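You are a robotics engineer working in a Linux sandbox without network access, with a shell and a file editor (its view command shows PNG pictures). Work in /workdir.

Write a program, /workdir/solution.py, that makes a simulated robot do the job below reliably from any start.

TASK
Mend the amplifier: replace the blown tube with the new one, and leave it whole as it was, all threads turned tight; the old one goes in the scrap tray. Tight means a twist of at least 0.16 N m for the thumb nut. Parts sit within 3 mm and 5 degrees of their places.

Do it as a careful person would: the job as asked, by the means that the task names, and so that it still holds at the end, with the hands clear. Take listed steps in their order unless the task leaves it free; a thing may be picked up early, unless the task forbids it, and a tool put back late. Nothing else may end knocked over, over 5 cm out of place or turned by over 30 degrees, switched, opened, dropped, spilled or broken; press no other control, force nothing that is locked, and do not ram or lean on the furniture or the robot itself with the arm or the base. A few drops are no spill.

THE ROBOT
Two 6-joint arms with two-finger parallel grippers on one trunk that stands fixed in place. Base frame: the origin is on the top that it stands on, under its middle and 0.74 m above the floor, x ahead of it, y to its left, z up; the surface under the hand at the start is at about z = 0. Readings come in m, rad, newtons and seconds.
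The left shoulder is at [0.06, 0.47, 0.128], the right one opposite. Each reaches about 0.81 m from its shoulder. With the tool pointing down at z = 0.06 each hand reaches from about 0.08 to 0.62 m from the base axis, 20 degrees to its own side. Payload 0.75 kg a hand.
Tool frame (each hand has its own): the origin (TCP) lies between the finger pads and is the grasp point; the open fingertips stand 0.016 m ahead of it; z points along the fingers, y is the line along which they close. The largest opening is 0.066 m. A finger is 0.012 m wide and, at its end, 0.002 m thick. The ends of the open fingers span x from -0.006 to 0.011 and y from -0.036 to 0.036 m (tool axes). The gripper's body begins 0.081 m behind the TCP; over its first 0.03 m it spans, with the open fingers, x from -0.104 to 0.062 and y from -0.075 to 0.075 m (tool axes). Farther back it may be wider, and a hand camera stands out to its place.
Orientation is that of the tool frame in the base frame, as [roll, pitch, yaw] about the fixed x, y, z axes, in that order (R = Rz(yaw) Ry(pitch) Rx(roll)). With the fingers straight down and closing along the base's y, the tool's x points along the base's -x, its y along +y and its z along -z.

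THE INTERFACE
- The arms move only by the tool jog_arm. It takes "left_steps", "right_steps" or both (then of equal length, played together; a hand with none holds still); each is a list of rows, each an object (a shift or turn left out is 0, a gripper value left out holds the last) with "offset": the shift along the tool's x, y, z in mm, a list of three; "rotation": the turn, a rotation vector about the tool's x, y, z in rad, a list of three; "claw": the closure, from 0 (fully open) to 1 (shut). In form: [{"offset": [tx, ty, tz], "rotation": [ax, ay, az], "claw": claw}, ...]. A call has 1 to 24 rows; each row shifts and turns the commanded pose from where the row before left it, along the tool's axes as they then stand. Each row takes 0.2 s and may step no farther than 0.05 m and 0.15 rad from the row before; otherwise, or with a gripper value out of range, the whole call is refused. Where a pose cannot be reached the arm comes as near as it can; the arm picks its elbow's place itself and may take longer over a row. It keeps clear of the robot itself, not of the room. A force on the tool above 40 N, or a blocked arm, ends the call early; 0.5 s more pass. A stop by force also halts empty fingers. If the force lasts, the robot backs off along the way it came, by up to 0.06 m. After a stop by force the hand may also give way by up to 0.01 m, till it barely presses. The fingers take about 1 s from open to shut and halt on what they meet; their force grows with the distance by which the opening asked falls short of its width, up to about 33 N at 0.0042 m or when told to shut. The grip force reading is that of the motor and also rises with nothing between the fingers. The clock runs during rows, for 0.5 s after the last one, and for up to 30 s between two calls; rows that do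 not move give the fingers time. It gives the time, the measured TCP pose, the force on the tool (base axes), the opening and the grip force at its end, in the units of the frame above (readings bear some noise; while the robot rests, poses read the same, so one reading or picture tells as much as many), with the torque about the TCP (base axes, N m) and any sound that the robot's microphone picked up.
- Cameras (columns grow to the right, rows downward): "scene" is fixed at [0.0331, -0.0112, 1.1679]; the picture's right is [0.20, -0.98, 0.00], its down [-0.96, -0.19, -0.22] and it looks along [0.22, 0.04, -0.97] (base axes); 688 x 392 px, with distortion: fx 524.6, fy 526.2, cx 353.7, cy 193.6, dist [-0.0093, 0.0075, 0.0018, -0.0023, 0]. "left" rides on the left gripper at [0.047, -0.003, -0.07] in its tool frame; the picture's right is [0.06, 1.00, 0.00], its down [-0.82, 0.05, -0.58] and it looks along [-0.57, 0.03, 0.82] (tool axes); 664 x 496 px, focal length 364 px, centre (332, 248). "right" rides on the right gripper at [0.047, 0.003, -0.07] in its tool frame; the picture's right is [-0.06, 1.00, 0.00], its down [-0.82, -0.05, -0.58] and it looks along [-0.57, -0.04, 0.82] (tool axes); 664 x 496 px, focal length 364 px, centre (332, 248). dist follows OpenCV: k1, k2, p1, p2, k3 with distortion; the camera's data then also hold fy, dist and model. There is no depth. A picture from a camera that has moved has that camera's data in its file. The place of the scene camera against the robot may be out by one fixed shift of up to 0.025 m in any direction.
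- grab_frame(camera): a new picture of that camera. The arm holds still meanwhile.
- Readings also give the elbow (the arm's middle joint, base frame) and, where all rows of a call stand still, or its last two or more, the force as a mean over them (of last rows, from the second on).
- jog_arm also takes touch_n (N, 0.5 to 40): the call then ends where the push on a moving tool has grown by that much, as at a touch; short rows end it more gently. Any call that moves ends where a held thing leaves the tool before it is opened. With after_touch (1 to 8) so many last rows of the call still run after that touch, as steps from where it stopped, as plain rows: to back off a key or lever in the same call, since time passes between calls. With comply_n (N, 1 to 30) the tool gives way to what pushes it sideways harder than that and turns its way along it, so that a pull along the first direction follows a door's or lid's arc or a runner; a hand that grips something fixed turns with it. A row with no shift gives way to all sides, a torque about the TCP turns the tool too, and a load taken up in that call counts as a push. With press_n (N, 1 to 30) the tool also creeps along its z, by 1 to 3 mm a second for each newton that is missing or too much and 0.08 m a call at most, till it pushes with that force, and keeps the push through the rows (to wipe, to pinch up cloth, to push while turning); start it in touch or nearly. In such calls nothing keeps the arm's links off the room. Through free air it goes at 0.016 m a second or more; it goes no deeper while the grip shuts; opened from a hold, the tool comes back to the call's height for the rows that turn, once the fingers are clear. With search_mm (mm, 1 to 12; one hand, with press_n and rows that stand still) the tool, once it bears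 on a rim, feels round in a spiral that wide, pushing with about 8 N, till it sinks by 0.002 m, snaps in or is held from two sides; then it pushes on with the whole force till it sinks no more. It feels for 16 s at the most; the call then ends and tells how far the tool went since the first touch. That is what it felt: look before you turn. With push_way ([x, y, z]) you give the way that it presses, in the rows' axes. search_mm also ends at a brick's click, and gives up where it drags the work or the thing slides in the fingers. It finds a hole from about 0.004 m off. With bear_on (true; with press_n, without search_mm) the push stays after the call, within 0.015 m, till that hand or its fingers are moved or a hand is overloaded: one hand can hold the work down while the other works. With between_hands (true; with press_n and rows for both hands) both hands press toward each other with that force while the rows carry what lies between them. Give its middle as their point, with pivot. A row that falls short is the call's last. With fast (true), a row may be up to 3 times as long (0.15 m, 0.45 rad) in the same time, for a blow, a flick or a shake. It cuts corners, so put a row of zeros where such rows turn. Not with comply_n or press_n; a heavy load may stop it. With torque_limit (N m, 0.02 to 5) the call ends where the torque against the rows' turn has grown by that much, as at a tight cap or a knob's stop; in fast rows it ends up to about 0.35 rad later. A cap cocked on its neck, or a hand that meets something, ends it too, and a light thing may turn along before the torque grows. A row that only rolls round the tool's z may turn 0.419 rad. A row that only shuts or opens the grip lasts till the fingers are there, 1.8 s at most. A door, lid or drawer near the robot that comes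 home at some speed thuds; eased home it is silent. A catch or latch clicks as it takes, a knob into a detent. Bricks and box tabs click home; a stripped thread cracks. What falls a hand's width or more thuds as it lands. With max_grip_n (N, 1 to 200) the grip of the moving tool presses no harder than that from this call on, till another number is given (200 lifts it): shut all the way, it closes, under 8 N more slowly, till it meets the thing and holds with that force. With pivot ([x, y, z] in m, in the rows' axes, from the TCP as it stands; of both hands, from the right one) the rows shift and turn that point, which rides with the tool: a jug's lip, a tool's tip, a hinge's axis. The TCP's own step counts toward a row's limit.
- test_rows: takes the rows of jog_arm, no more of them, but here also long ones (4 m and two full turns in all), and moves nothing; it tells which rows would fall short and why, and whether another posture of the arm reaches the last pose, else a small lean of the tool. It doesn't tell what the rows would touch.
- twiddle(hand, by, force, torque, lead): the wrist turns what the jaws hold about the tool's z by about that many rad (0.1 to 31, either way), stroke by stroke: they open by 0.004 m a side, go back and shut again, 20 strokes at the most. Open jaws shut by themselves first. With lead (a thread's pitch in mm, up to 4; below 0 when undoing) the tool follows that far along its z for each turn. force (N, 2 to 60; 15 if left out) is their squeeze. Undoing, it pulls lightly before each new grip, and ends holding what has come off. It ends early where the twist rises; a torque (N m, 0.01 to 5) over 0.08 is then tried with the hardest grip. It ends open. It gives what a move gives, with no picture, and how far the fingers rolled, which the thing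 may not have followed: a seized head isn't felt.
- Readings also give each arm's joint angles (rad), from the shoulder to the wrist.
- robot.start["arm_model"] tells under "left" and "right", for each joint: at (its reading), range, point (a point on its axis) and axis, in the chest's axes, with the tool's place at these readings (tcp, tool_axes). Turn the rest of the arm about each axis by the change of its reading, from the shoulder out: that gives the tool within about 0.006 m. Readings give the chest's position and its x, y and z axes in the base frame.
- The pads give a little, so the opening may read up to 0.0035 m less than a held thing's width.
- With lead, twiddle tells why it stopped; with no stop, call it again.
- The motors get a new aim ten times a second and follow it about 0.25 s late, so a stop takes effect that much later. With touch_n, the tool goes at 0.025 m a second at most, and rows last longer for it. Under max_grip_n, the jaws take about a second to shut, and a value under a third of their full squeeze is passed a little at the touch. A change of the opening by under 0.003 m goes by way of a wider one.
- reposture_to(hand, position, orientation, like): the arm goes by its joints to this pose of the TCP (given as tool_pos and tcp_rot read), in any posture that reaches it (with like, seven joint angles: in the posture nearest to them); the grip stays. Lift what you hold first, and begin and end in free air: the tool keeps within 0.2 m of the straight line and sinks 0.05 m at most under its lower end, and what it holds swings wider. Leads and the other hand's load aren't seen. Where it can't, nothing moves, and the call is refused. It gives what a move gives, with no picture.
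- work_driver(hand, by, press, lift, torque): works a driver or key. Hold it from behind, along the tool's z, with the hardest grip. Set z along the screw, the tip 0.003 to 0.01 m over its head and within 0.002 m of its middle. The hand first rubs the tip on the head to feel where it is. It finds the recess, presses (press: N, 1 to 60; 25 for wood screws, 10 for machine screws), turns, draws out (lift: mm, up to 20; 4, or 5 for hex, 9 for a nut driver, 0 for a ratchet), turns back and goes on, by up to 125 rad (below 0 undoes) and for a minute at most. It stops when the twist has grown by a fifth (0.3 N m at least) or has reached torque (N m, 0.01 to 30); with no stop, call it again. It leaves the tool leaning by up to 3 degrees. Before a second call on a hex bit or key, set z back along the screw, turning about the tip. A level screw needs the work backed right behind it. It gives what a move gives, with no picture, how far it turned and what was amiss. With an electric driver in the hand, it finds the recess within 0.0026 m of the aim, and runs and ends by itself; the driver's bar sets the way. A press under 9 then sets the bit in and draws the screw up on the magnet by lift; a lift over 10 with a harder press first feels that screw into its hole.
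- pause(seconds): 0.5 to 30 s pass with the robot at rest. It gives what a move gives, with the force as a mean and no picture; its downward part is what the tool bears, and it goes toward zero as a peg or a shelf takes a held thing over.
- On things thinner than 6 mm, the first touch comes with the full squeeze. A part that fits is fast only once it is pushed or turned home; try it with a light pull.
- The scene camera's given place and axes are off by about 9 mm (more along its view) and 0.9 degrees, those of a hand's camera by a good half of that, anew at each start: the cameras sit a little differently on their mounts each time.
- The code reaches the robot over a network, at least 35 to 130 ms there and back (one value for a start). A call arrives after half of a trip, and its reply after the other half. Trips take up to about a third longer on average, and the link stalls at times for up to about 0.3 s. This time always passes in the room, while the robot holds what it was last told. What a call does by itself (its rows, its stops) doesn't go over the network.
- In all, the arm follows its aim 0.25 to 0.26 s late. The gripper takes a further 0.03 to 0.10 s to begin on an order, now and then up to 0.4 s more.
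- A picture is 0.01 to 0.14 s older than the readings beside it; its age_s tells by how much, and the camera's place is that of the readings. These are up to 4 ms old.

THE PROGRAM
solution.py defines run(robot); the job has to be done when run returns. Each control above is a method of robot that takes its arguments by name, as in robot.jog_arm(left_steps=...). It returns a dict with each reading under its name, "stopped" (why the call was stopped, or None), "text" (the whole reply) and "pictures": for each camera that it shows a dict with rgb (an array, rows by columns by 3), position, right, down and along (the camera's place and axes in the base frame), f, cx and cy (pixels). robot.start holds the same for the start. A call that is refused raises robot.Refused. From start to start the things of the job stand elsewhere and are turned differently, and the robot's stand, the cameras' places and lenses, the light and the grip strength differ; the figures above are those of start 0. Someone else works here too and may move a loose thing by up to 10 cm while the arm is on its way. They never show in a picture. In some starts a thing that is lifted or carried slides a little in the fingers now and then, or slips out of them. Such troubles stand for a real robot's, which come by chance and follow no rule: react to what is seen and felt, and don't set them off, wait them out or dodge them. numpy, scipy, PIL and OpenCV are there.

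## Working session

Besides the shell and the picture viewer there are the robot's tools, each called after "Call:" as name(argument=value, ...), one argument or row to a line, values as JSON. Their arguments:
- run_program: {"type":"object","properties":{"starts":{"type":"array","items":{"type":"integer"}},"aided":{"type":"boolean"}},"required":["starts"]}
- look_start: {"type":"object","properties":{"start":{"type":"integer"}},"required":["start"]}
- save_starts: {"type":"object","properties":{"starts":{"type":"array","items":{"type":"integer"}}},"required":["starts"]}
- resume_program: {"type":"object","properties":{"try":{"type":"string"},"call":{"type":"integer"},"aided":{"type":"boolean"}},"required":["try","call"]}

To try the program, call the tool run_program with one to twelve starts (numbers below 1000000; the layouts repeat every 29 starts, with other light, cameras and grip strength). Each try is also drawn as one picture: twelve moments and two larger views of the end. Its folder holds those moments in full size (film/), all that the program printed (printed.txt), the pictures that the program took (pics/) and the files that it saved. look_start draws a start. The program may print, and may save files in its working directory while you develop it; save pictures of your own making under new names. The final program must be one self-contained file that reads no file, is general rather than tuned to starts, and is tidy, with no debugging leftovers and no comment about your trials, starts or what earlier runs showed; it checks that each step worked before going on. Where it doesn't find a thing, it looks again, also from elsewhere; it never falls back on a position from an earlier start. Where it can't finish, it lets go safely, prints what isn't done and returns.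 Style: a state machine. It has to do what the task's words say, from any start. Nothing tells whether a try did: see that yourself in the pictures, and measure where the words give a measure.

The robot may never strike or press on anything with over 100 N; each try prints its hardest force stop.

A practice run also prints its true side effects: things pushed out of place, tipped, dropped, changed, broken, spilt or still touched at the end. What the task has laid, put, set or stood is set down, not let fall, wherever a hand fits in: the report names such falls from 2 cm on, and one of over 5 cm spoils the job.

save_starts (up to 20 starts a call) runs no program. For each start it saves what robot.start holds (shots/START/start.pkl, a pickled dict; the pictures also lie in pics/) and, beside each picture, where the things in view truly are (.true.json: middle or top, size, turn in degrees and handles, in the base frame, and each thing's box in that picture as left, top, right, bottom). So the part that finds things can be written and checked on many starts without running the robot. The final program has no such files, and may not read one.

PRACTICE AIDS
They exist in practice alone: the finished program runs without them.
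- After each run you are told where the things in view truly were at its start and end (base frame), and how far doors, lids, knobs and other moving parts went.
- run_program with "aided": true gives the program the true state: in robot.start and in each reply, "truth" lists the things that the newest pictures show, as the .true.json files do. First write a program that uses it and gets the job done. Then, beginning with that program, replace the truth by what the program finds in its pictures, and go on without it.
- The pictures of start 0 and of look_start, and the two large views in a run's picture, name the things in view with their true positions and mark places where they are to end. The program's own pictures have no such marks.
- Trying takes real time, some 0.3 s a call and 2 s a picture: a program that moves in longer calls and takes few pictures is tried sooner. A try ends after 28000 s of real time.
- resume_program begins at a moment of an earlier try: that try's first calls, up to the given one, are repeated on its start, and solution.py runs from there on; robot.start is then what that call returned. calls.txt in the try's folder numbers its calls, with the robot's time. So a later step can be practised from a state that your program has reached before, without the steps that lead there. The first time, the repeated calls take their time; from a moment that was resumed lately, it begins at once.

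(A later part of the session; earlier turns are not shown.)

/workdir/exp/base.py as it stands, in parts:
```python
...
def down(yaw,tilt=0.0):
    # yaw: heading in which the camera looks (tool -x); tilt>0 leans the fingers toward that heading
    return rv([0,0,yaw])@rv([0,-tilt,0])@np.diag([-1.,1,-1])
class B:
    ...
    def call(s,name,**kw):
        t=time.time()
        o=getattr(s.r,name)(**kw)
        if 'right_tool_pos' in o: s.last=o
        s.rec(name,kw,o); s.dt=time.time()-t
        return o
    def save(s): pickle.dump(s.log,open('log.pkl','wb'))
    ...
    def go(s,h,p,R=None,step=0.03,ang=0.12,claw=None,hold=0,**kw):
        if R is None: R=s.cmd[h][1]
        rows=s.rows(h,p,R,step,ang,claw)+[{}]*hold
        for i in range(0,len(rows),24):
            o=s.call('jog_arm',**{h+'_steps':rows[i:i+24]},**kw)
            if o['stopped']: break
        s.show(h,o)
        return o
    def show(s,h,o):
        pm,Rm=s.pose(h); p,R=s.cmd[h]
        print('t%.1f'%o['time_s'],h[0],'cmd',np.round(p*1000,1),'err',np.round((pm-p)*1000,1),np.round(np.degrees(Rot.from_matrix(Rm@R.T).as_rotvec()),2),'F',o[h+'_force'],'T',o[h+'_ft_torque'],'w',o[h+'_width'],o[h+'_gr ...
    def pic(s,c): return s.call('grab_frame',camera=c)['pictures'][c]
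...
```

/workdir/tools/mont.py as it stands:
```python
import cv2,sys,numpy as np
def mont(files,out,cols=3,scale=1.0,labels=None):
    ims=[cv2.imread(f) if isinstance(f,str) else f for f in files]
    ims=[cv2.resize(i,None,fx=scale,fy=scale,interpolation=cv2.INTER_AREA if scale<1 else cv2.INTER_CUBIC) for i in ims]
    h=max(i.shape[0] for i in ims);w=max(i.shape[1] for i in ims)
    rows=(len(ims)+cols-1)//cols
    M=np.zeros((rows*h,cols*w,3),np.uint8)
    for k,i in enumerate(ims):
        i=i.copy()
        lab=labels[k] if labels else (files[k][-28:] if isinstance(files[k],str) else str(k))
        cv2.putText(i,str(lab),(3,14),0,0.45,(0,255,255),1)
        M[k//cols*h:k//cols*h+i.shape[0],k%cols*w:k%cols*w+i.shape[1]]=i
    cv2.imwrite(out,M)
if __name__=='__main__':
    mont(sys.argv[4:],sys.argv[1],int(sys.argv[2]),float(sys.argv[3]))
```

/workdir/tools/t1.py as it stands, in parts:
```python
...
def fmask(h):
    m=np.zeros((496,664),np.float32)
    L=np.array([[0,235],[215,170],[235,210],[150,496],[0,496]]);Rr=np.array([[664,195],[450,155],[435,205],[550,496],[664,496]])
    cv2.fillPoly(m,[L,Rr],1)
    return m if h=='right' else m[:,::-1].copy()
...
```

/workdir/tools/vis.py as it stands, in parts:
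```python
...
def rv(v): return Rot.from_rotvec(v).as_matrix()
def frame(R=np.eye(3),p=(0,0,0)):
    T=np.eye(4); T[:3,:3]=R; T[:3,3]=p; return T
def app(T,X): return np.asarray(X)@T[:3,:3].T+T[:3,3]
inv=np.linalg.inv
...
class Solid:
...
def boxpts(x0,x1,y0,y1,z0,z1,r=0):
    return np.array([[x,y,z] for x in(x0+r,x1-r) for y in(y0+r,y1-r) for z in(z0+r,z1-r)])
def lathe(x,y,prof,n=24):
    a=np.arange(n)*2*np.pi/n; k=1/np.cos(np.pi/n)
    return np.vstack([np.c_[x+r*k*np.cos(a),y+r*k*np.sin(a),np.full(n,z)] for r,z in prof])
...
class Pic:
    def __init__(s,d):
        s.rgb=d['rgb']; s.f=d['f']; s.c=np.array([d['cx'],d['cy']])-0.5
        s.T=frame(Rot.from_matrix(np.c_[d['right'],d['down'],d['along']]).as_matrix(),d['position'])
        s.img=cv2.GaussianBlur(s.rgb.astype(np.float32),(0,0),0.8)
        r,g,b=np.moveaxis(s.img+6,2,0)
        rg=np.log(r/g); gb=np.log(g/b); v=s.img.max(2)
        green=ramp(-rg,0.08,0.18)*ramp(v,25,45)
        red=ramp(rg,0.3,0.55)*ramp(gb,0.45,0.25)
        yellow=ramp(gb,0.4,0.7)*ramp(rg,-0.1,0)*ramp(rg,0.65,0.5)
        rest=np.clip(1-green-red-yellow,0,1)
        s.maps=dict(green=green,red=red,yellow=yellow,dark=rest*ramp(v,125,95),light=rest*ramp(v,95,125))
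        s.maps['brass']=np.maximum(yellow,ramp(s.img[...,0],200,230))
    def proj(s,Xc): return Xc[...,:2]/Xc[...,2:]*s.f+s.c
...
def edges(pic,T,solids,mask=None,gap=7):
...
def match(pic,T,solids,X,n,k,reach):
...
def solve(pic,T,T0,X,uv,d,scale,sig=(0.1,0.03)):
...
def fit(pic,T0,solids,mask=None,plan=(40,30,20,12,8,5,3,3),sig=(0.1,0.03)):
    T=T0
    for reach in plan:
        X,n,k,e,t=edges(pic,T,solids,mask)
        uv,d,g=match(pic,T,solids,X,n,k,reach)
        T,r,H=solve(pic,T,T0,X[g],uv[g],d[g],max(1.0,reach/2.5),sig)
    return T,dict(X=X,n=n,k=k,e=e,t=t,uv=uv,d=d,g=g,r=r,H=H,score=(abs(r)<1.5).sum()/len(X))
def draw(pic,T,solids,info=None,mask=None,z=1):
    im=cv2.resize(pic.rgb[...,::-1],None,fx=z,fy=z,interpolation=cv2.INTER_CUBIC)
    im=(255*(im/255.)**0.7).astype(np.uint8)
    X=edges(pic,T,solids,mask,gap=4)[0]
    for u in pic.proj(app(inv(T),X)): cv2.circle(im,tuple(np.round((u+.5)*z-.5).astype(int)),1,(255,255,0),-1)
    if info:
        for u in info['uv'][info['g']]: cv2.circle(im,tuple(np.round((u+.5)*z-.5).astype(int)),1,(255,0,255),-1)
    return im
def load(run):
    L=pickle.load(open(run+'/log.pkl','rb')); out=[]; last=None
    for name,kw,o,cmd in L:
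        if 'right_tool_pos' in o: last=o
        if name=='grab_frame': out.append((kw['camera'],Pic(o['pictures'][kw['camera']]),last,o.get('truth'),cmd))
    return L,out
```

View /workdir/view/a.png

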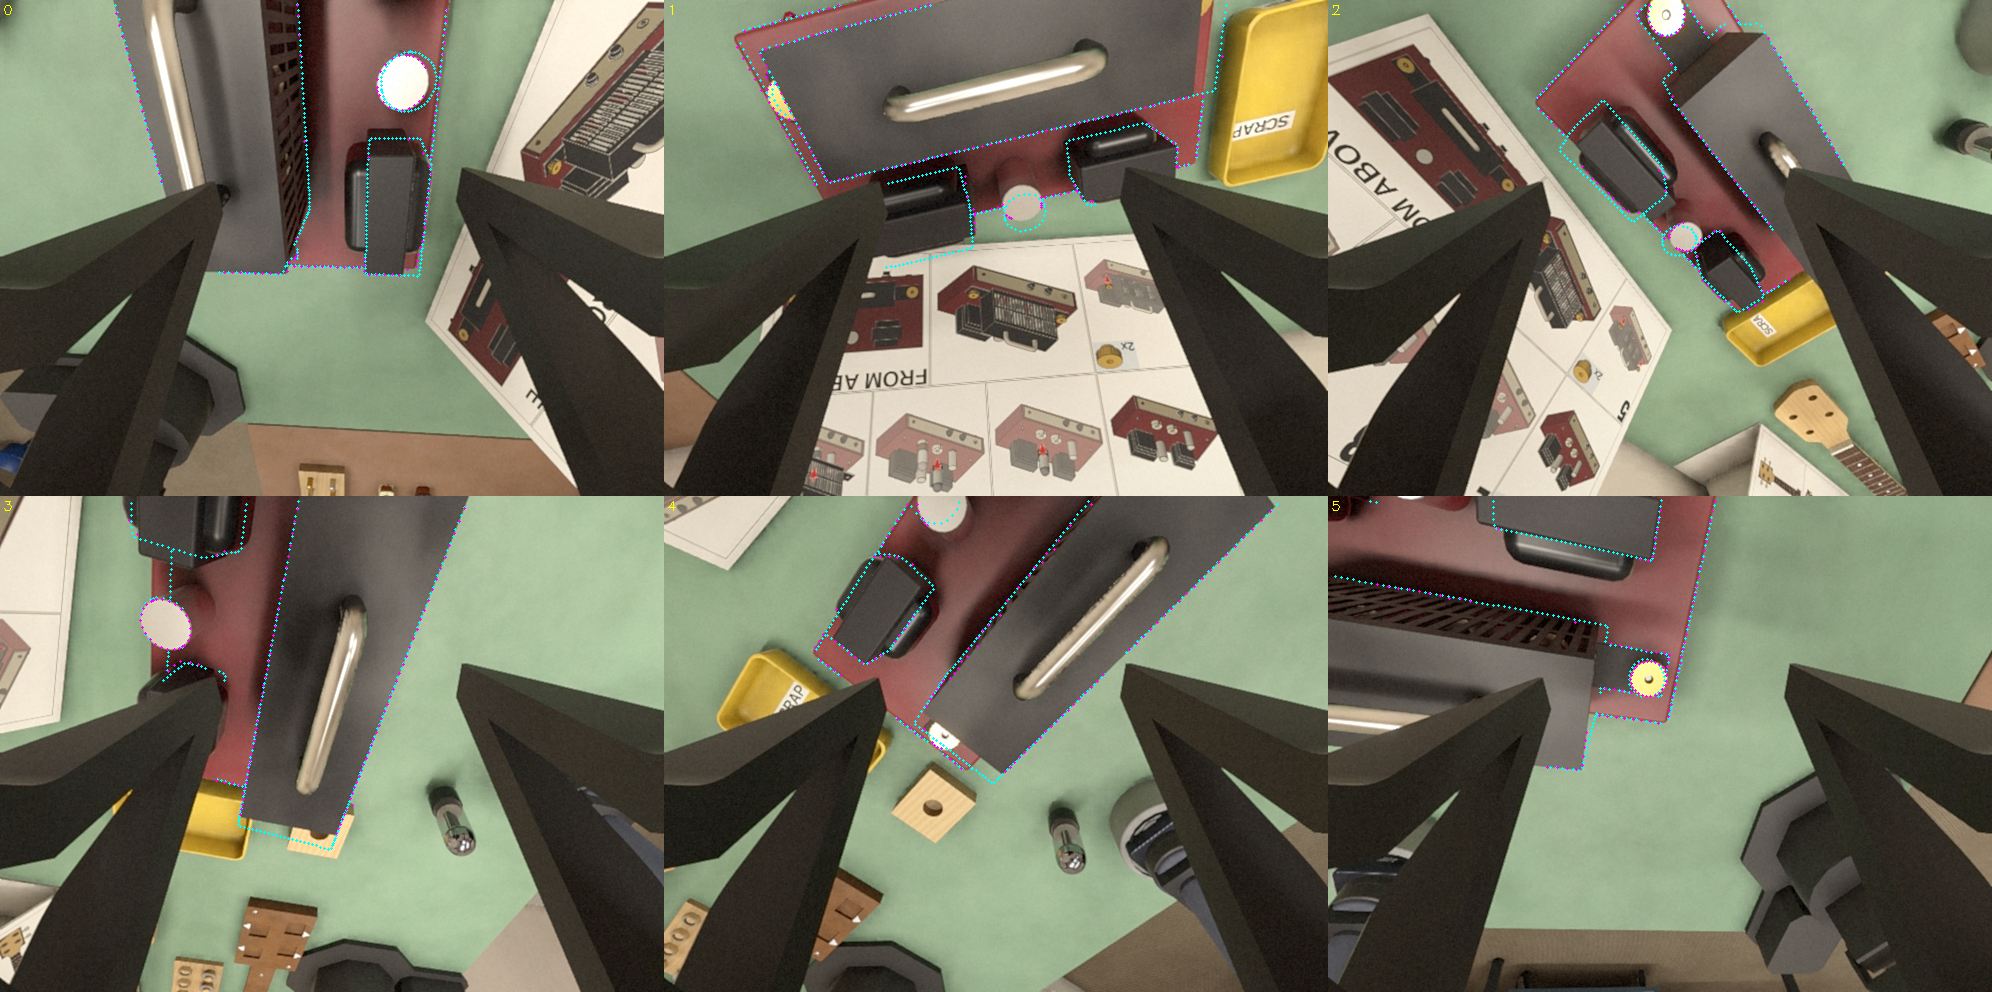

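```bash
cd /workdir; sed -i 's/red=ramp(rg,0.3,0.55)/red=ramp(rg,0.25,0.48)/' tools/vis.py; cat > tools/ba.py <<'E'
import sys; sys.path.insert(0,'tools')
from vis import *
def bundle(P,pts,views,free,plan,verbose=True,minscore=0.3):
    "views: list of dict(pic,T,T0,mask,arg)"
    for reach in plan:
        H=np.eye(len(free))*1e-2; b=np.zeros(len(free)); sc=[]; rs=[]; cache={}
        for v in views:
            arg=v.get('arg')
            if arg not in cache:
                base=pts(P,arg); cache[arg]=(base,[Solid(p,c,r,n) for n,c,p,r in base],[pts({**P,k:P[k]+1},arg) for k in free])
            base,M,pert=cache[arg]
            pic=v['pic']
            T,i=fit2(pic,v['T'],v['T0'],M,v['mask'],(reach,reach),v.get('sig',(0.1,0.03))); v['T']=T; v['info']=i; v['M']=M; sc.append(i['score'])
            if i['score']<minscore: continue
            g=i['g']; X,n,k,e,t,uv,d=[i[a][g] for a in('X','n','k','e','t','uv','d')]
            Xc=app(inv(T),X); r=((pic.proj(Xc)-uv)*d).sum(1); rs.append(r)
            G=np.c_[d,-(d*Xc[:,:2]).sum(1)/Xc[:,2]]*pic.f/Xc[:,2:]
            J=np.c_[np.cross(G,Xc),-G]; Gw=G@T[:3,:3].T
            K=np.zeros((len(X),len(free)))
            for a,pp in enumerate(pert):
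                for s in set(k):
                    dp=pp[s][2]-base[s][2]; dr=pp[s][3]-base[s][3]; m=k==s
                    if not dp.any() and not dr: continue
                    dX=dp[e[m,0]]*(1-t[m,None])+dp[e[m,1]]*t[m,None]+n[m]*dr
                    K[m,a]=(dX*Gw[m]).sum(1)
            scale=max(1,reach/2.5); w=1/(1+(r/scale)**2)**2/scale**2*0.2
            A=inv(J.T@(J*w[:,None])+np.diag(1/np.repeat(v.get('sig',(0.1,0.03)),3)**2)); C=K.T@(J*w[:,None])
            H+=K.T@(K*w[:,None])-C@A@C.T; b+=K.T@(w*r)
        dx=-np.linalg.solve(H,b)
        for k,x in zip(free,dx): P[k]+=float(np.clip(x,-3,3))
        rs=np.concatenate(rs)
        if verbose: print(reach,'score',np.percentile(sc,[5,25,50,90]).round(2),'med',np.median(abs(rs)).round(3))
    sd=np.sqrt(np.diag(inv(H)))
    print(', '.join(f'{k}={P[k]:.2f}'+(f'(±{s:.1f})' if s>.15 else '') for k,s in zip(free,sd)))
def fit2(pic,T,T0,solids,mask,plan,sig):
    for reach in plan:
        X,n,k,e,t=edges(pic,T,solids,mask)
        uv,d,g=match(pic,T,solids,X,n,k,reach)
        T,r,H=solve(pic,T,T0,X[g],uv[g],d[g],max(1.0,reach/2.5),sig)
    return T,dict(X=X,n=n,k=k,e=e,t=t,uv=uv,d=d,g=g,r=r,H=H,score=(abs(r)<1.5).sum()/len(X))
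E
cat > tools/t2.py <<'E'
import sys; sys.path.insert(0,'tools')
from ba import *; from mont import mont; from t1 import fmask
P=dict(x0=-40,x1=120,y=150,z0=8,z1=58,r=4,cx=29,cy=89,cz=156,fx=16,nr=12.3,nz0=66,
 ax=85,aw=14,ay=-78,al=37,az=124,bx=85,bw=12,by=75,bl=30,bz=110,kx=92,ky=0,kr=13,kz=112,
 aW=28,aL=29,az0=65,az1=117,ar=7,bW=24,bL=24,bz0=63,bz1=104,br=6)
def pts(P,arg=None):
    p={k:v/1000 for k,v in P.items()}; g=type('o',(),p)
    return [('chassis','red',boxpts(g.x0,g.x1,-g.y,g.y,g.z0,g.z1,g.r),g.r),
     ('cage','dark',boxpts(-g.cx,g.cx,-g.cy,g.cy,.058,g.cz),0),
     ('flange','dark',boxpts(-g.fx,g.fx,-.14,.14,.058,.060),0),
     ('nut','brass',lathe(0,.126,[(g.nr,g.nz0),(g.nr,.075)]),0),
     ('nut','brass',lathe(0,-.126,[(g.nr,g.nz0),(g.nr,.075)]),0),
     ('ta','dark',boxpts(g.ax-g.aw,g.ax+g.aw,g.ay-g.al,g.ay+g.al,.058,g.az),0),
     ('tb','dark',boxpts(g.bx-g.bw,g.bx+g.bw,g.by-g.bl,g.by+g.bl,.058,g.bz),0),
     ('tA','dark',boxpts(g.ax-g.aW,g.ax+g.aW,g.ay-g.aL,g.ay+g.aL,g.az0,g.az1,g.ar),g.ar),
     ('tB','dark',boxpts(g.bx-g.bW,g.bx+g.bW,g.by-g.bL,g.by+g.bL,g.bz0,g.bz1,g.br),g.br),
     ('cap','light',lathe(g.kx,g.ky,[(g.kr,g.kz-.0003),(g.kr,g.kz)]),0),
     ('capb',None,lathe(g.kx,g.ky,[(g.kr,.058),(g.kr*.7,g.kz-.01)]),0),
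     ('handle',None,boxpts(-.006,.006,-.052,.052,.156,.189),0),
     ('panel',None,boxpts(-.0405,-.04,-.142,.142,.014,.05),0),
     ]
if __name__=='__main__':
    A=frame(p=[.247,-.08,0]); views=[]
    for s in (1,33,37):
        L,V=load(f'runs/004_start{s}')
        for h,pic,o,tr,cmd in V:
            if o[h+'_tool_pos'][0]<0.125 and abs(o[h+'_tool_pos'][1])>0.19: continue
            T0=inv(A)@pic.T
            views.append(dict(pic=pic,T=T0,T0=T0,mask=fmask(h),h=h,o=o,s=s,cmd=cmd,sig=(0.03,0.015)))
    free=[k for k in P if k not in('y','z1')]
    M=[Solid(p,c,r,n) for n,c,p,r in pts(P)]
    for v in views: v['T'],_=fit(v['pic'],v['T0'],M,v['mask'],(40,30,20,14),sig=(0.03,0.015))
    bundle(P,pts,views,free,(14,12,10,8,6,4),minscore=0.1)
    M=[Solid(p,c,r,n) for n,c,p,r in pts(P)]
    for v in views: v['T'],_=fit(v['pic'],v['T0'],M,v['mask'],sig=(0.03,0.015))
    bundle(P,pts,views,free,(6,4,3,3,3),minscore=0.6)
    mont([draw(v['pic'],v['T'],v['M'],v['info'],v['mask']) for v in views[3::16]],'view/a.png',3)
    pickle.dump([{k:v[k] for k in('T','T0','h','o','s','cmd')}|dict(H=v['info']['H'],score=v['info']['score']) for v in views],open('view/poses.pkl','wb'))
E
time python3 tools/t2.py
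```

```text
14 score [0.34 0.48 0.57 0.7 ] med 0.935
12 score [0.44 0.63 0.71 0.84] med 0.607
10 score [0.51 0.71 0.8  0.89] med 0.428
8 score [0.58 0.75 0.84 0.9 ] med 0.327
6 score [0.65 0.77 0.86 0.93] med 0.247
4 score [0.64 0.78 0.86 0.93] med 0.192
x0=-40.08, x1=119.86(±0.2), z0=26.00(±5.9), r=4.48(±0.5), cx=28.97, cy=87.91(±0.2), cz=156.04(±0.5), fx=16.01, nr=12.57, nz0=74.19(±1.0), ax=85.99(±0.3), aw=12.36(±0.3), ay=-70.03(±0.2), al=39.56(±0.2), az=123.09(±0.6), bx=86.05(±0.2), bw=12.29(±0.2), by=75.03(±0.2), bl=30.51(±0.2), bz=111.20(±0.6), kx=89.89(±0.2), ky=4.08, kr=13.22, kz=110.00(±0.5), aW=26.79(±0.3), aL=37.26(±2.3), az0=82.55(±4.4), az1=119.75(±2.8), ar=19.05(±4.0), bW=26.79(±0.4), bL=26.48(±2.5), bz0=77.99(±3.8), bz1=106.07(±3.2), br=16.07(±4.0)
6 score [0.49 0.78 0.86 0.93] med 0.232
4 score [0.48 0.78 0.85 0.92] med 0.193
3 score [0.5  0.77 0.86 0.92] med 0.17
3 score [0.49 0.77 0.86 0.92] med 0.169
3 score [0.5  0.77 0.86 0.92] med 0.167
x0=-40.12, x1=119.82(±0.2), z0=41.00(±3.0), r=4.34(±0.4), cx=28.98, cy=87.94, cz=156.03(±0.4), fx=16.01, nr=12.58, nz0=74.30(±0.8), ax=85.63(±0.3), aw=12.17(±0.4), ay=-69.99(±0.4), al=39.49(±0.4), az=122.84(±10.0), bx=85.95(±0.2), bw=12.31(±0.2), by=75.02, bl=30.48, bz=111.35(±0.5), kx=89.87, ky=4.06, kr=13.23, kz=110.04(±0.4), aW=26.38(±0.3), aL=39.53(±1.6), az0=84.23(±4.0), az1=127.53(±4.0), ar=21.49(±2.8), bW=26.61(±0.3), bL=25.80(±2.0), bz0=77.86(±4.3), bz1=108.07(±4.4), br=14.79(±3.1)
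real	0m53.565s
user	0m50.931s
sys	0m1.743s
```

View /workdir/view/a.png

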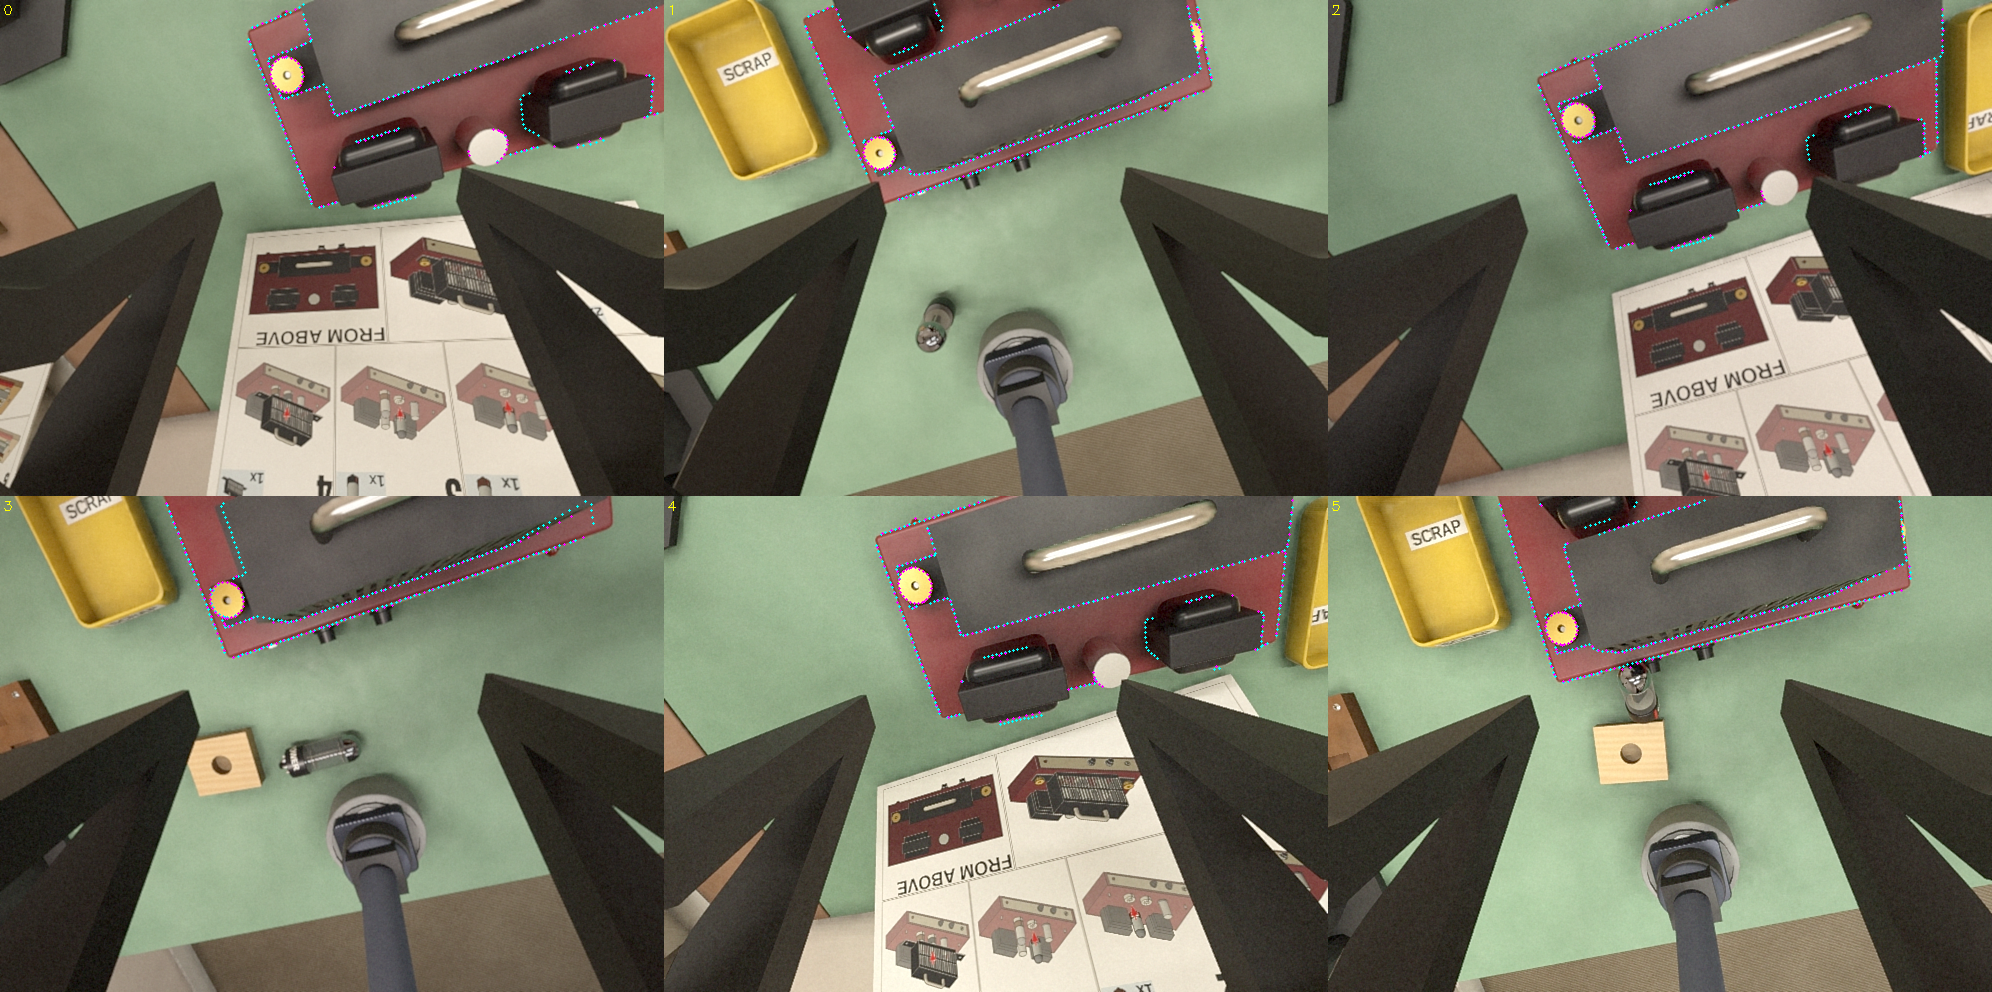

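```bash
cd /workdir; cat > tools/kin.py <<'E'
import sys; sys.path.insert(0,'tools')
from vis import *
def rpy(a): return Rot.from_euler('xyz',a).as_matrix()
SH={'left':np.array([.06,.47,.128]),'right':np.array([.06,-.47,.128])}
def ik(h,T):
    R=T[:3,:3]; w=T[:3,3]-0.1997*R[:,2]-SH[h]
    az=math.atan2(w[1],w[0]); r=math.hypot(w[0],w[1]); d=math.hypot(r,w[2])
    a=math.hypot(0.3,0.05955); c=0.3
    up=math.atan2(r,w[2])-math.acos((a*a+d*d-c*c)/(2*a*d))
    fo=math.atan2(r-a*math.sin(up),w[2]-a*math.cos(up))
    q2=up-math.atan2(0.05955,0.3)
    return np.array([az,q2,fo-q2,*Rot.from_matrix((rv([0,0,az])@rv([0,fo,0])).T@R).as_euler('ZYZ')])
def chain(h,q):
    T=frame(p=SH[h]); out=[]
    for a,ax,off in zip(q,(2,1,1,2,1,2),([0,0,0],[.05955,0,.3],[0,0,.2],[0,0,.1],[0,0,.1047],[0,0,.095])):
        out.append((T[:3,3].copy(),T[:3,ax].copy()))
        T=T@frame(rv(np.eye(3)[ax]*a))@frame(p=off)
    return T,out
def joints(h,o):
    q=np.delete(np.array(o[h+'_joint angles']),2)
    return q*([-1,1,1,-1,1,-1] if h=='left' else 1)
def tool(h,o): return frame(rpy(o[h+'_tcp_rot']),o[h+'_tool_pos'])
def vec(D): return np.r_[Rot.from_matrix(D[:3,:3]).as_rotvec(),D[:3,3]]
def mat(x): return frame(rv(x[:3]),x[3:])
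def grav(h,q):
    T,c=chain(h,q)
    ms=[(1,0.8,c[1][0]*.3+c[2][0]*.7),(2,0.3,(c[2][0]+c[3][0])/2),(3,0.4,(c[3][0]+c[4][0])/2),(4,0.15,(c[4][0]+c[5][0])/2),(5,0.5,app(T,[0,0,-0.1]))]
    return np.array([sum(np.cross(p-c[j][0],[0,0,-9.81*m])@c[j][1] for k,m,p in ms if k>=j) for j in range(6)])
def fmt(v): return f'{np.degrees(v[:3]).round(2)} {(v[3:]*1000).round(1)}'
E
cat > tools/t3.py <<'E'
import sys; sys.path.insert(0,'tools')
from kin import *
from scipy.optimize import least_squares
np.set_printoptions(suppress=True,linewidth=170)
V=pickle.load(open('view/poses.pkl','rb')); A=frame(p=[.247,-.08,0])
for v in V[:32:8]:
    h=v['h'];o=v['o']; print('fk vs read',fmt(vec(inv(tool(h,o))@chain(h,joints(h,o))[0])),' cam in tool',fmt(vec(inv(tool(h,o))@A@v['T0'])))
for s in (1,33,37):
  for h in ('right',):
    W=[v for v in V if v['s']==s and v['h']==h and v['score']>0.7]
    for v in W:
        v['tool']=tool(h,v['o']); v['q']=ik(h,v['tool']); v['X']=inv(v['tool'])@A@v['T0']; v['g']=grav(h,v['q'])
        v['L']=np.linalg.cholesky(inv(inv(v['H'])/10+np.diag([.002]*3+[.0005]*3)**2)).T
    for mode in (0,1):
        def err(x,v): return vec(inv(v['T'])@inv(A)@chain(h,v['q']+x[:6]+mode*x[12:18]*v['g'])[0]@v['X']@mat(x[6:12]))
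        def res(x): return np.concatenate([v['L']@err(x,v) for v in W]+[x/np.array([.05]*6+[.01]*3+[.005]*3+[.03]*6)])
        r=least_squares(res,np.zeros(18),loss='soft_l1'); x=r.x
        E=np.array([err(x,v) for v in W])
        print(s,h,len(W),'cost %.1f'%r.cost,'off',np.degrees(x[:6]).round(2),'cam',fmt(x[6:12]),'comp',np.degrees(x[12:]).round(2),'res',fmt(np.median(abs(E),0)*1.5))
    for v in W[::2]:
        Tt=A@v['T']@inv(v['X']@mat(x[6:12])); print('   ',v['q'].round(2),np.degrees(ik(h,Tt)-v['q']).round(2),((Tt-v['tool'])[:3,3]*1000).round(1),np.degrees(vec(Tt@inv(v['tool']))[:3]).round(2))
E
time python3 tools/t3.py
```

```text
fk vs read [ 0.04 -0.02 -0.09] [ 0.1 -0.5  0.1]  cam in tool [-26.94 -28.69  90.13] [ 47.8   3.  -69.1]
fk vs read [-0.01  0.04  0.01] [-0.1  0.3  0.2]  cam in tool [-26.78 -28.52  90.21] [ 46.5   3.  -69.5]
fk vs read [-0.    0.03 -0.08] [ 0.1 -0.3 -0.1]  cam in tool [-26.89 -28.32  90.15] [ 47.2   2.  -69.2]
fk vs read [0.2  0.19 0.03] [ 0.4 -0.2 -0.4]  cam in tool [-27.86 -26.38  83.54] [ 47.1  -2.2 -69.2]
1 right 21 cost 16.2 off [-0.13  0.26 -0.1  -1.13  1.07  0.28] cam [-0.34  0.4   0.31] [-2.7  1.8 -5.5] comp [0. 0. 0. 0. 0. 0.] res [0.06 0.06 0.04] [0.5 0.4 0.2]
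1 right 21 cost 14.0 off [-0.13  0.33 -0.59 -1.11  1.05  0.26] cam [-0.38  0.39  0.32] [-2.6  1.9 -5.6] comp [ 0.   -0.01  0.17 -0.68 -0.16  0.  ] res [0.08 0.05 0.04] [0.4 0.3 0.3]
    [1.12 0.31 1.04 0.08 1.5  2.49] [-0.08  0.25 -0.01 -1.07  0.99  0.31] [ 2.8 -4.3 -3.3] [-1.55 -0.33 -0.53]
    [0.93 0.22 1.03 0.09 2.   1.22] [-0.1   0.35 -0.29 -1.1   1.12  0.28] [ 2.1 -4.3 -0.9] [-1.63 -0.16 -0.64]
    [0.94 0.13 1.2  0.2  1.89 1.02] [-0.08  0.48 -0.39 -1.14  1.23  0.28] [ 2.5 -4.1 -1.6] [-1.79 -0.16 -0.41]
    [1.03 0.08 1.25 0.04 1.83 0.51] [-0.19  0.05  0.23 -1.07  0.82  0.16] [ 2.5 -5.2 -1.5] [-1.49 -0.33 -0.57]
    [ 1.02 -0.09  1.48  0.06  1.66 -0.03] [-0.2   0.24 -0.   -1.06  1.03  0.22] [ 2.6 -5.  -1.9] [-1.62 -0.21 -0.56]
    [ 1.14  0.15  1.38 -0.13  1.67 -0.31] [-0.22  0.32 -0.16 -1.12  1.14  0.2 ] [ 3.6 -5.  -0.5] [-1.61 -0.5  -0.62]
    [ 0.91 -0.22  1.57 -0.04  1.73 -1.05] [-0.36  0.03  0.4  -0.96  0.64  0.11] [ 2.1 -5.7 -2.2] [-1.4  -0.08 -0.71]
    [ 1.08  0.49  0.77 -0.02  1.82 -1.09] [ 0.03  0.52 -0.55 -1.21  1.38  0.38] [ 2.1 -4.1 -1.7] [-1.71 -0.37 -0.75]
    [ 1.19  0.12  1.34 -0.14  1.65 -1.41] [-0.17  0.27 -0.03 -1.14  1.05  0.19] [ 3.5 -4.8 -1.3] [-1.58 -0.56 -0.64]
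    [ 1.44  0.38  0.88 -0.39  1.89 -1.56] [-0.09  0.07  0.31 -1.25  0.89  0.33] [ 3.6 -4.5 -0.6] [-1.22 -0.95 -1.11]
    [ 1.08  0.15  1.23 -0.09  1.66 -2.47] [-0.11  0.26 -0.03 -1.18  1.02  0.3 ] [ 2.9 -4.8 -1.7] [-1.6  -0.42 -0.72]
33 right 15 cost 73.3 off [-0.58 -2.18  1.57  4.54 -2.36  1.28] cam [0.37 0.21 0.24] [-1.2 -3.5 15. ] comp [0. 0. 0. 0. 0. 0.] res [0.17 0.17 0.08] [1.  0.8 0.9]
33 right 15 cost 56.0 off [-0.58 -3.01  2.23  4.49 -2.33  1.32] cam [0.56 0.2  0.21] [-1.2 -4.  15.2] comp [-0.    0.15 -0.24  2.49  0.67  0.  ] res [0.2  0.16 0.05] [0.6 0.7 0.2]
    [1.12 0.3  1.06 0.08 1.49 2.5 ] [-0.63 -2.15  1.51  4.43 -2.23  1.29] [-9.4  2.9 13.4] [ 4.53  3.09 -1.18]
    [0.93 0.22 1.03 0.09 2.   1.22] [-0.63 -2.28  1.83  4.35 -2.52  1.26] [-9.2  4.5  7.7] [ 4.71  1.62 -0.8 ]
    [0.94 0.12 1.22 0.2  1.89 1.02] [-0.57 -2.34  1.57  4.22 -2.49  1.31] [-9.7  4.8 10.1] [ 4.81  1.61 -1.4 ]
    [1.02 0.08 1.25 0.05 1.83 0.5 ] [-0.53 -2.21  1.28  4.37 -2.22  1.36] [-10.7   4.5   9. ] [ 4.84  2.04 -0.99]
    [ 1.01 -0.11  1.49  0.06  1.65 -0.04] [-0.59 -1.99  0.62  4.38 -1.66  1.41] [-10.8   4.8  10.7] [ 4.85  2.28 -1.26]
    [ 1.3   0.26  1.13 -0.33  2.01 -0.94] [-0.54 -2.22  1.47  5.06 -2.44  1.38] [-10.6   2.6   2. ] [ 4.57  3.39 -0.22]
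    [ 1.2   0.11  1.34 -0.14  1.65 -1.41] [ 1.47 -1.34  0.18  1.91 -1.22  2.53] [-15.2   7.3   7.8] [ 3.22  0.94 -0.65]
    [ 1.44  0.37  0.89 -0.39  1.88 -1.56] [ 1.23  2.45 -7.26  2.46  3.85  0.58] [-17.8   9.3  13.1] [1.73 2.58 0.25]
37 right 20 cost 51.1 off [ 1.41 -0.06  0.14 -0.92 -2.01 -1.75] cam [-0.02  0.52  0.13] [ 0.  -2.7 -1.5] comp [0. 0. 0. 0. 0. 0.] res [0.1  0.22 0.09] [1.1 1.1 0.7]
37 right 20 cost 43.2 off [ 1.42 -0.46  0.19 -0.95 -2.01 -1.74] cam [0.05 0.54 0.14] [-0.  -2.8 -1.4] comp [ 0.    0.07 -0.02  1.08 -0.32  0.  ] res [0.09 0.17 0.08] [1.2 1.  0.5]
    [1.11 0.3  1.05 0.08 1.49 2.49] [ 1.33 -0.    0.02 -1.11 -1.92 -1.78] [-4.3  8.8  1.7] [ 1.14 -2.31  2.64]
    [0.93 0.22 1.04 0.09 1.99 1.22] [ 1.5  -0.39  0.56 -0.97 -2.14 -1.7 ] [-3.1  8.3 -0.9] [ 1.27 -1.8   2.73]
    [0.94 0.11 1.22 0.2  1.88 1.01] [ 1.62 -0.33  0.35 -1.06 -2.15 -1.58] [-3.2  8.3 -0.6] [ 1.45 -2.07  2.53]
    [1.03 0.08 1.25 0.04 1.83 0.51] [ 1.65 -0.05 -0.03 -1.06 -1.84 -1.54] [-3.1  9.   0.4] [ 1.19 -1.87  2.87]
    [ 1.02 -0.11  1.49  0.05  1.65 -0.03] [ 1.95  0.11 -0.36 -1.32 -1.67 -1.14] [-2.8  9.5  1.9] [ 0.97 -2.23  2.77]
    [ 1.14  0.16  1.37 -0.13  1.67 -0.3 ] [ 1.62 -0.08  0.1  -1.14 -1.88 -1.47] [-3.9  9.2  0.3] [ 1.07 -1.64  3.3 ]
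    [ 0.92 -0.22  1.57 -0.04  1.73 -1.04] [ 2.04 -0.41  0.24 -1.13 -2.04 -1.09] [-2.1  8.5  1.6] [ 1.01 -2.25  2.97]
    [ 1.07  0.49  0.79 -0.01  1.81 -1.1 ] [ 0.94 -0.04 -0.08 -0.65 -1.89 -2.21] [-2.   8.6  1.3] [ 1.37 -1.63  2.99]
    [ 1.19  0.11  1.35 -0.14  1.65 -1.41] [ 1.54  0.06 -0.02 -0.92 -2.03 -1.62] [-4.2 10.2  0.5] [ 1.25 -1.57  3.33]
    [ 1.44  0.37  0.89 -0.39  1.89 -1.55] [ 1.2   0.62 -0.84 -0.73 -1.6  -2.01] [-5.3 10.6  0.3] [ 0.86 -0.96  3.43]
real	0m4.869s
user	0m4.927s
sys	0m0.059s
```

```bash
cd /workdir; sed -i "s/        print('t%.1f'%o\['time_s'\],h\[0\]/        if 0: print('t%.1f'%o['time_s'],h[0]/" exp/base.py; cat > exp/e3.py <<'E'
def run(robot):
    b=B(robot)
    try:
        h='right'; p=np.array([0.25,-0.08,0.24]); R=down(0.3)
        b.go(h,p,R)
        for i in range(5): b.call('pause',seconds=0.5)
        b.call('pause',seconds=5)
        for ax in range(3):
            for sg in (1,-1):
                for i in range(8):
                    p=p+np.eye(3)[ax]*sg*0.001; b.go(h,p,R)
        b.go(h,p+[0,0,0.05],R)
        for i in range(3): b.call('pause',seconds=0.5)
        b.go(h,p,R)
        for i in range(3): b.go(h,p,R)
        for k in range(2):
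            b.go(h,p+np.array([0.03,0.0,0.03])*(1-2*k),R); b.go(h,p,R)
            rows=[]
            for i,a in enumerate([6,-5,4,-3,2,-1,0]):
                rows+=b.rows(h,p+np.array([0.7,0,1])*a*0.001,R)+[{}]
            b.call('jog_arm',right_steps=rows)
            b.call('pause',seconds=1)
    finally: b.save()
E
cat exp/base.py exp/e3.py > solution.py
```

```text
(no output)
```

Call:
run_program(
  starts=[4],
  aided=true,
)

```text
start 4: the program ran to its end; ended at 75 s after 71 calls; force stops 0; side effects: none; picture: runs/005_start4/film.png
truly, at the start (base frame, m): tube cage middle [0.247, -0.08, 0.123], turned -90.0 degrees; rectifier tube middle [0.247, -0.136, 0.102], turned -90.0 degrees; new tube middle [0.091, 0.033, 0.016], turned -6.0 degrees; thumb nut middle [0.247, 0.046, 0.068], turned -90.0 degrees; thumb nut middle [0.247, -0.206, 0.068], turned -90.0 degrees; blown tube middle [0.247, -0.08, 0.102], turned -90.0 degrees; scrap tray inside top [0.342, 0.155, 0.004], turned -90.0 degrees; tube amplifier middle [0.281, -0.08, 0.062], turned -90.0 degrees; scrap tray middle [0.342, 0.155, 0.016], turned -90.0 degrees; tube rest middle [0.11, 0.133, 0.01], turned -96.0 degrees; amplifier leaflet middle [0.53, -0.051, 0.133], turned -88.0 degrees
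truly, at the end (base frame, m): tube cage middle [0.247, -0.08, 0.123], turned -90.0 degrees; rectifier tube middle [0.247, -0.136, 0.102], turned -90.0 degrees; new tube middle [0.091, 0.033, 0.016], turned -6.0 degrees; thumb nut middle [0.247, 0.046, 0.068], turned -90.0 degrees; thumb nut middle [0.247, -0.206, 0.068], turned -90.0 degrees; blown tube middle [0.247, -0.08, 0.102], turned -90.0 degrees; scrap tray inside top [0.342, 0.155, 0.004], turned -90.0 degrees; tube amplifier middle [0.281, -0.08, 0.062], turned -90.0 degrees; amplifier leaflet middle [0.53, -0.051, 0.133], turned -88.0 degrees; tube rest middle [0.11, 0.133, 0.01], turned -96.0 degrees; scrap tray middle [0.342, 0.155, 0.016], turned -90.0 degrees
```

```bash
cd /workdir; cat > tools/t4.py <<'E'
import sys,glob; sys.path.insert(0,'tools')
from kin import *
L=pickle.load(open(sorted(glob.glob('runs/*'))[-1]+'/log.pkl','rb')); h='right'
f=lambda a,n=1:' '.join(f'{x:.{n}f}' for x in a)
for n,kw,o,cmd in L[1:]:
    C=frame(cmd[h][1],cmd[h][0]); T=tool(h,o)
    print(n[0],o['time_s'],f((C[:3,3]-[.25,-.08,.24])*1000,0),'|',f((T[:3,3]-[.25,-.08,.24])*1000),'|',f((joints(h,o)-ik(h,C))*1000,0))
E
python3 tools/t4.py
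```

```text
j 1.8 0 0 0 | 0.3 -2.1 3.0 | -2 -8 -1 -0 6 -2
p 2.9 0 0 0 | 0.3 -1.9 2.7 | -2 -6 -1 -0 6 -2
p 4.0 0 0 0 | 0.3 -1.9 2.6 | -2 -6 -1 -0 6 -2
p 5.1 0 0 0 | 0.4 -1.3 2.6 | -2 -6 -1 -0 3 -2
p 6.3 0 0 0 | 0.1 -0.3 2.2 | -0 -6 1 -0 -2 -0
p 7.4 0 0 0 | 0.1 -0.3 2.0 | -0 -6 1 -0 -2 -0
p 13.0 0 0 0 | -0.2 -0.4 1.1 | -0 -6 4 -0 -2 2
j 13.8 1 0 0 | -0.2 -0.3 1.1 | 2 -7 6 0 -3 4
j 14.7 2 0 0 | -0.1 -0.3 1.1 | 4 -7 8 -0 -4 4
j 15.5 3 0 0 | 0.7 -0.7 0.1 | 4 -7 11 0 -5 4
j 16.3 4 0 0 | 1.4 -0.5 0.0 | 5 -8 11 0 -6 4
j 17.1 5 0 0 | 2.6 -0.6 -0.1 | 5 -7 12 0 -5 5
j 17.9 6 0 0 | 3.5 -0.9 -0.2 | 3 -9 13 0 -6 5
j 18.8 7 0 0 | 5.7 -0.6 -0.1 | 2 -6 8 0 -5 3
j 19.6 8 0 0 | 6.6 -1.1 0.1 | 2 -8 10 0 -6 2
j 20.5 7 0 0 | 6.7 -1.1 0.2 | -0 -6 7 0 -5 -0
j 21.4 6 0 0 | 6.7 -1.1 0.1 | -2 -4 5 0 -4 -2
j 22.2 5 0 0 | 6.1 -0.7 0.0 | -2 -2 3 0 -3 -1
j 23.0 4 0 0 | 6.0 -0.5 0.1 | -4 -1 0 0 -3 -3
j 23.8 3 0 0 | 4.5 0.2 -0.1 | -3 1 -2 0 -2 -1
j 24.7 2 0 0 | 3.8 0.6 -0.2 | -3 3 -5 -0 -1 -1
j 25.5 1 0 0 | 3.0 0.7 -0.6 | -3 5 -5 0 -2 -2
j 26.3 0 0 0 | 1.9 0.9 -1.4 | -2 6 -4 -0 -1 -2
j 27.1 0 1 0 | 1.7 1.0 -1.4 | -3 3 1 0 -3 -1
j 28.0 0 2 0 | 0.7 1.6 -1.6 | -2 -1 7 -0 -5 -0
j 28.8 0 3 0 | 0.8 1.7 -1.3 | -1 -4 10 0 -6 -1
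j 29.6 0 4 0 | 0.8 1.9 -1.1 | -2 -8 15 -0 -8 -2
j 30.4 0 5 0 | -0.1 2.6 -1.0 | -1 -11 18 -0 -10 -0
j 31.3 0 6 0 | 0.7 4.4 -0.8 | -2 -6 12 0 -7 -1
j 32.1 0 7 0 | 0.6 5.0 -0.5 | -2 -7 13 -0 -7 -0
j 32.9 0 8 0 | 0.2 5.4 -0.4 | -1 -10 17 0 -8 1
j 33.8 0 7 0 | 0.2 5.5 -0.3 | -0 -6 10 -0 -6 2
j 34.6 0 6 0 | 0.2 5.5 -0.3 | 1 -3 5 0 -4 3
j 35.4 0 5 0 | 0.2 5.5 -0.3 | 2 1 -1 -0 -3 4
j 36.2 0 4 0 | 0.2 5.4 -0.4 | 3 4 -4 -0 -2 5
j 37.1 0 3 0 | -0.4 5.0 -1.9 | 4 8 -4 0 -0 4
j 37.9 0 2 0 | -0.5 4.6 -2.4 | 5 10 -7 -2 1 5
j 38.7 0 1 0 | -0.3 3.9 -3.4 | 4 14 -10 -2 3 4
j 39.5 0 0 0 | -0.4 3.4 -4.3 | 5 17 -11 -2 5 5
j 40.4 0 0 1 | -0.1 3.1 -4.4 | 4 17 -6 -2 1 3
j 41.2 0 0 2 | -0.2 2.8 -4.4 | 4 16 -1 -2 -2 3
j 42.0 0 0 3 | -0.4 2.0 -4.2 | 4 16 3 -2 -1 3
j 42.8 0 0 4 | -0.8 1.4 -4.0 | 4 15 6 -2 -2 3
j 43.6 0 0 5 | -1.0 0.9 -3.7 | 4 13 10 -2 -1 3
j 44.5 0 0 6 | -0.7 1.1 -2.3 | 4 12 8 -2 -3 3
j 45.3 0 0 7 | -0.7 0.9 -2.0 | 4 12 13 -2 -6 3
j 46.1 0 0 8 | -0.8 0.6 -0.7 | 4 11 14 -2 -5 3
j 46.9 0 0 7 | -0.8 0.6 -0.4 | 4 12 8 -2 -2 3
j 47.8 0 0 6 | -1.0 0.8 0.0 | 4 12 3 -2 2 3
j 48.6 0 0 5 | -1.0 0.9 0.1 | 4 13 -1 -2 6 3
j 49.4 0 0 4 | -0.4 1.7 0.1 | 4 11 -5 -2 4 3
j 50.2 0 0 3 | -0.2 2.0 0.1 | 4 12 -9 -2 6 3
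j 51.3 0 0 2 | -0.1 2.2 0.2 | 4 12 -11 -2 7 3
j 52.1 0 0 1 | 0.0 1.9 -2.1 | 4 13 -7 -2 6 3
j 53.0 0 0 0 | 0.3 2.4 -2.2 | 4 13 -11 -2 6 3
j 54.0 0 0 50 | -1.2 -0.4 49.8 | 4 -4 8 -2 -4 2
p 55.1 0 0 50 | -1.2 -0.4 50.1 | 4 -4 6 -2 -2 2
p 56.2 0 0 50 | -1.1 -0.4 50.2 | 4 -2 5 -2 -2 2
p 57.3 0 0 50 | -1.0 -0.3 50.3 | 4 -2 5 -2 -2 2
j 58.4 0 0 0 | 0.9 2.6 -5.8 | 2 22 -13 -2 8 -0
j 59.2 0 0 0 | 0.8 2.3 -6.0 | 2 20 -10 -2 6 -0
j 60.0 0 0 0 | 0.8 2.2 -6.0 | 2 18 -8 -2 6 -0
j 60.8 0 0 0 | 0.8 2.1 -5.9 | 2 18 -8 -2 6 -0
j 62.0 30 0 30 | 28.9 -1.4 29.6 | 2 -8 13 -2 -4 4
j 63.1 0 0 0 | 2.0 2.0 -5.7 | -0 20 -11 -2 6 -2
j 66.5 0 0 0 | 0.1 1.6 -5.1 | 4 13 -3 -2 3 2
p 68.1 0 0 0 | 0.2 1.6 -4.8 | 4 12 -3 -2 3 2
j 69.1 -30 0 -30 | -27.9 1.5 -35.8 | -1 19 -8 -2 4 -3
j 70.2 0 0 0 | -1.7 -1.7 -0.8 | 4 -8 13 -2 -4 5
j 73.6 0 0 0 | -0.8 0.8 -1.4 | 4 3 1 -2 -1 3
p 75.3 0 0 0 | -0.7 0.8 -1.4 | 4 3 1 -2 -1 3
```

```bash
cd /workdir; cat > exp/e4.py <<'E'
def run(robot):
    b=B(robot)
    try:
        b.go('left',[0.25,0.25,0.30],down(-np.pi/2))
        b.go('left',[0.25,0.07,0.27],down(-np.pi/2,1.1))
        for k,(yaw,cl) in enumerate([(0,0.5),(np.pi/4,0.5),(np.pi/2,0.5),(np.pi/2,0.0),(np.pi/2,1.0),(-np.pi/4,0.5),(-np.pi/2,0.5),(-np.pi/2,0.0)]):
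            b.go('right',[0.25,-0.12,0.24],down(yaw),claw=cl,hold=6); b.pic('left')
        b.go('right',[0.25,-0.12,0.24],down(np.pi/2),claw=0.5)
        b.go('right',[0.25,-0.02,0.27],down(np.pi/2,1.7),claw=0.5,hold=6); b.pic('left')
    finally: b.save()
E
cat exp/base.py exp/e4.py > solution.py
```

```text
(no output)
```

Call:
run_program(
  starts=[1],
)

```text
start 1: the program ran to its end; ended at 44 s after 23 calls; force stops 0; side effects: none; picture: runs/006_start1/film.png
truly, at the start (base frame, m): tube cage middle [0.247, -0.08, 0.123], turned -90.0 degrees; rectifier tube middle [0.247, -0.136, 0.102], turned -90.0 degrees; new tube middle [0.081, 0.067, 0.043], turned 156.0 degrees; thumb nut middle [0.247, 0.046, 0.068], turned -90.0 degrees; thumb nut middle [0.247, -0.206, 0.068], turned -90.0 degrees; blown tube middle [0.247, -0.08, 0.102], turned -90.0 degrees; scrap tray inside top [0.342, 0.155, 0.004], turned -90.0 degrees; tuner washer middle [0.288, 0.505, 0.016], turned 90.0 degrees; tube amplifier middle [0.281, -0.08, 0.062], turned -90.0 degrees; tuner nut middle [0.326, 0.505, 0.012], turned 90.0 degrees; tuner washer middle [0.288, 0.545, 0.016], turned 90.0 degrees; tuner nut middle [0.326, 0.545, 0.012], turned 90.0 degrees; peg board middle [0.307, 0.565, 0.01], turned -90.0 degrees; amplifier leaflet middle [0.526, -0.144, 0.133], turned -100.0 degrees; bass neck middle [0.417, 0.566, 0.016], turned -90.0 degrees; bass tuner middle [0.315, 0.687, 0.027], turned -90.0 degrees
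truly, at the end (base frame, m): tube cage middle [0.247, -0.08, 0.123], turned -90.0 degrees; rectifier tube middle [0.247, -0.136, 0.102], turned -90.0 degrees; new tube middle [0.081, 0.067, 0.043], turned 156.0 degrees; thumb nut middle [0.247, 0.046, 0.068], turned -90.0 degrees; thumb nut middle [0.247, -0.206, 0.068], turned -90.0 degrees; blown tube middle [0.247, -0.08, 0.102], turned -90.0 degrees; scrap tray inside top [0.342, 0.155, 0.004], turned -90.0 degrees; tube amplifier middle [0.281, -0.08, 0.062], turned -90.0 degrees; tube rest middle [0.197, 0.145, 0.01], turned -90.0 degrees; scrap tray middle [0.342, 0.155, 0.016], turned -90.0 degrees; amplifier leaflet middle [0.526, -0.144, 0.133], turned -100.0 degrees
```

```bash
cd /workdir; python3 - <<'E'
import sys,glob,cv2,numpy as np; sys.path.insert(0,'tools')
from mont import mont
r=sorted(glob.glob('runs/*'))[-1]
mont([(255*(cv2.imread(f)[::-1,::-1]/255.)**0.6).astype(np.uint8) for f in sorted(glob.glob(r+'/pics/*left.png'))[1:]],'view/a.png',3)
E
```

```text
(no output)
```

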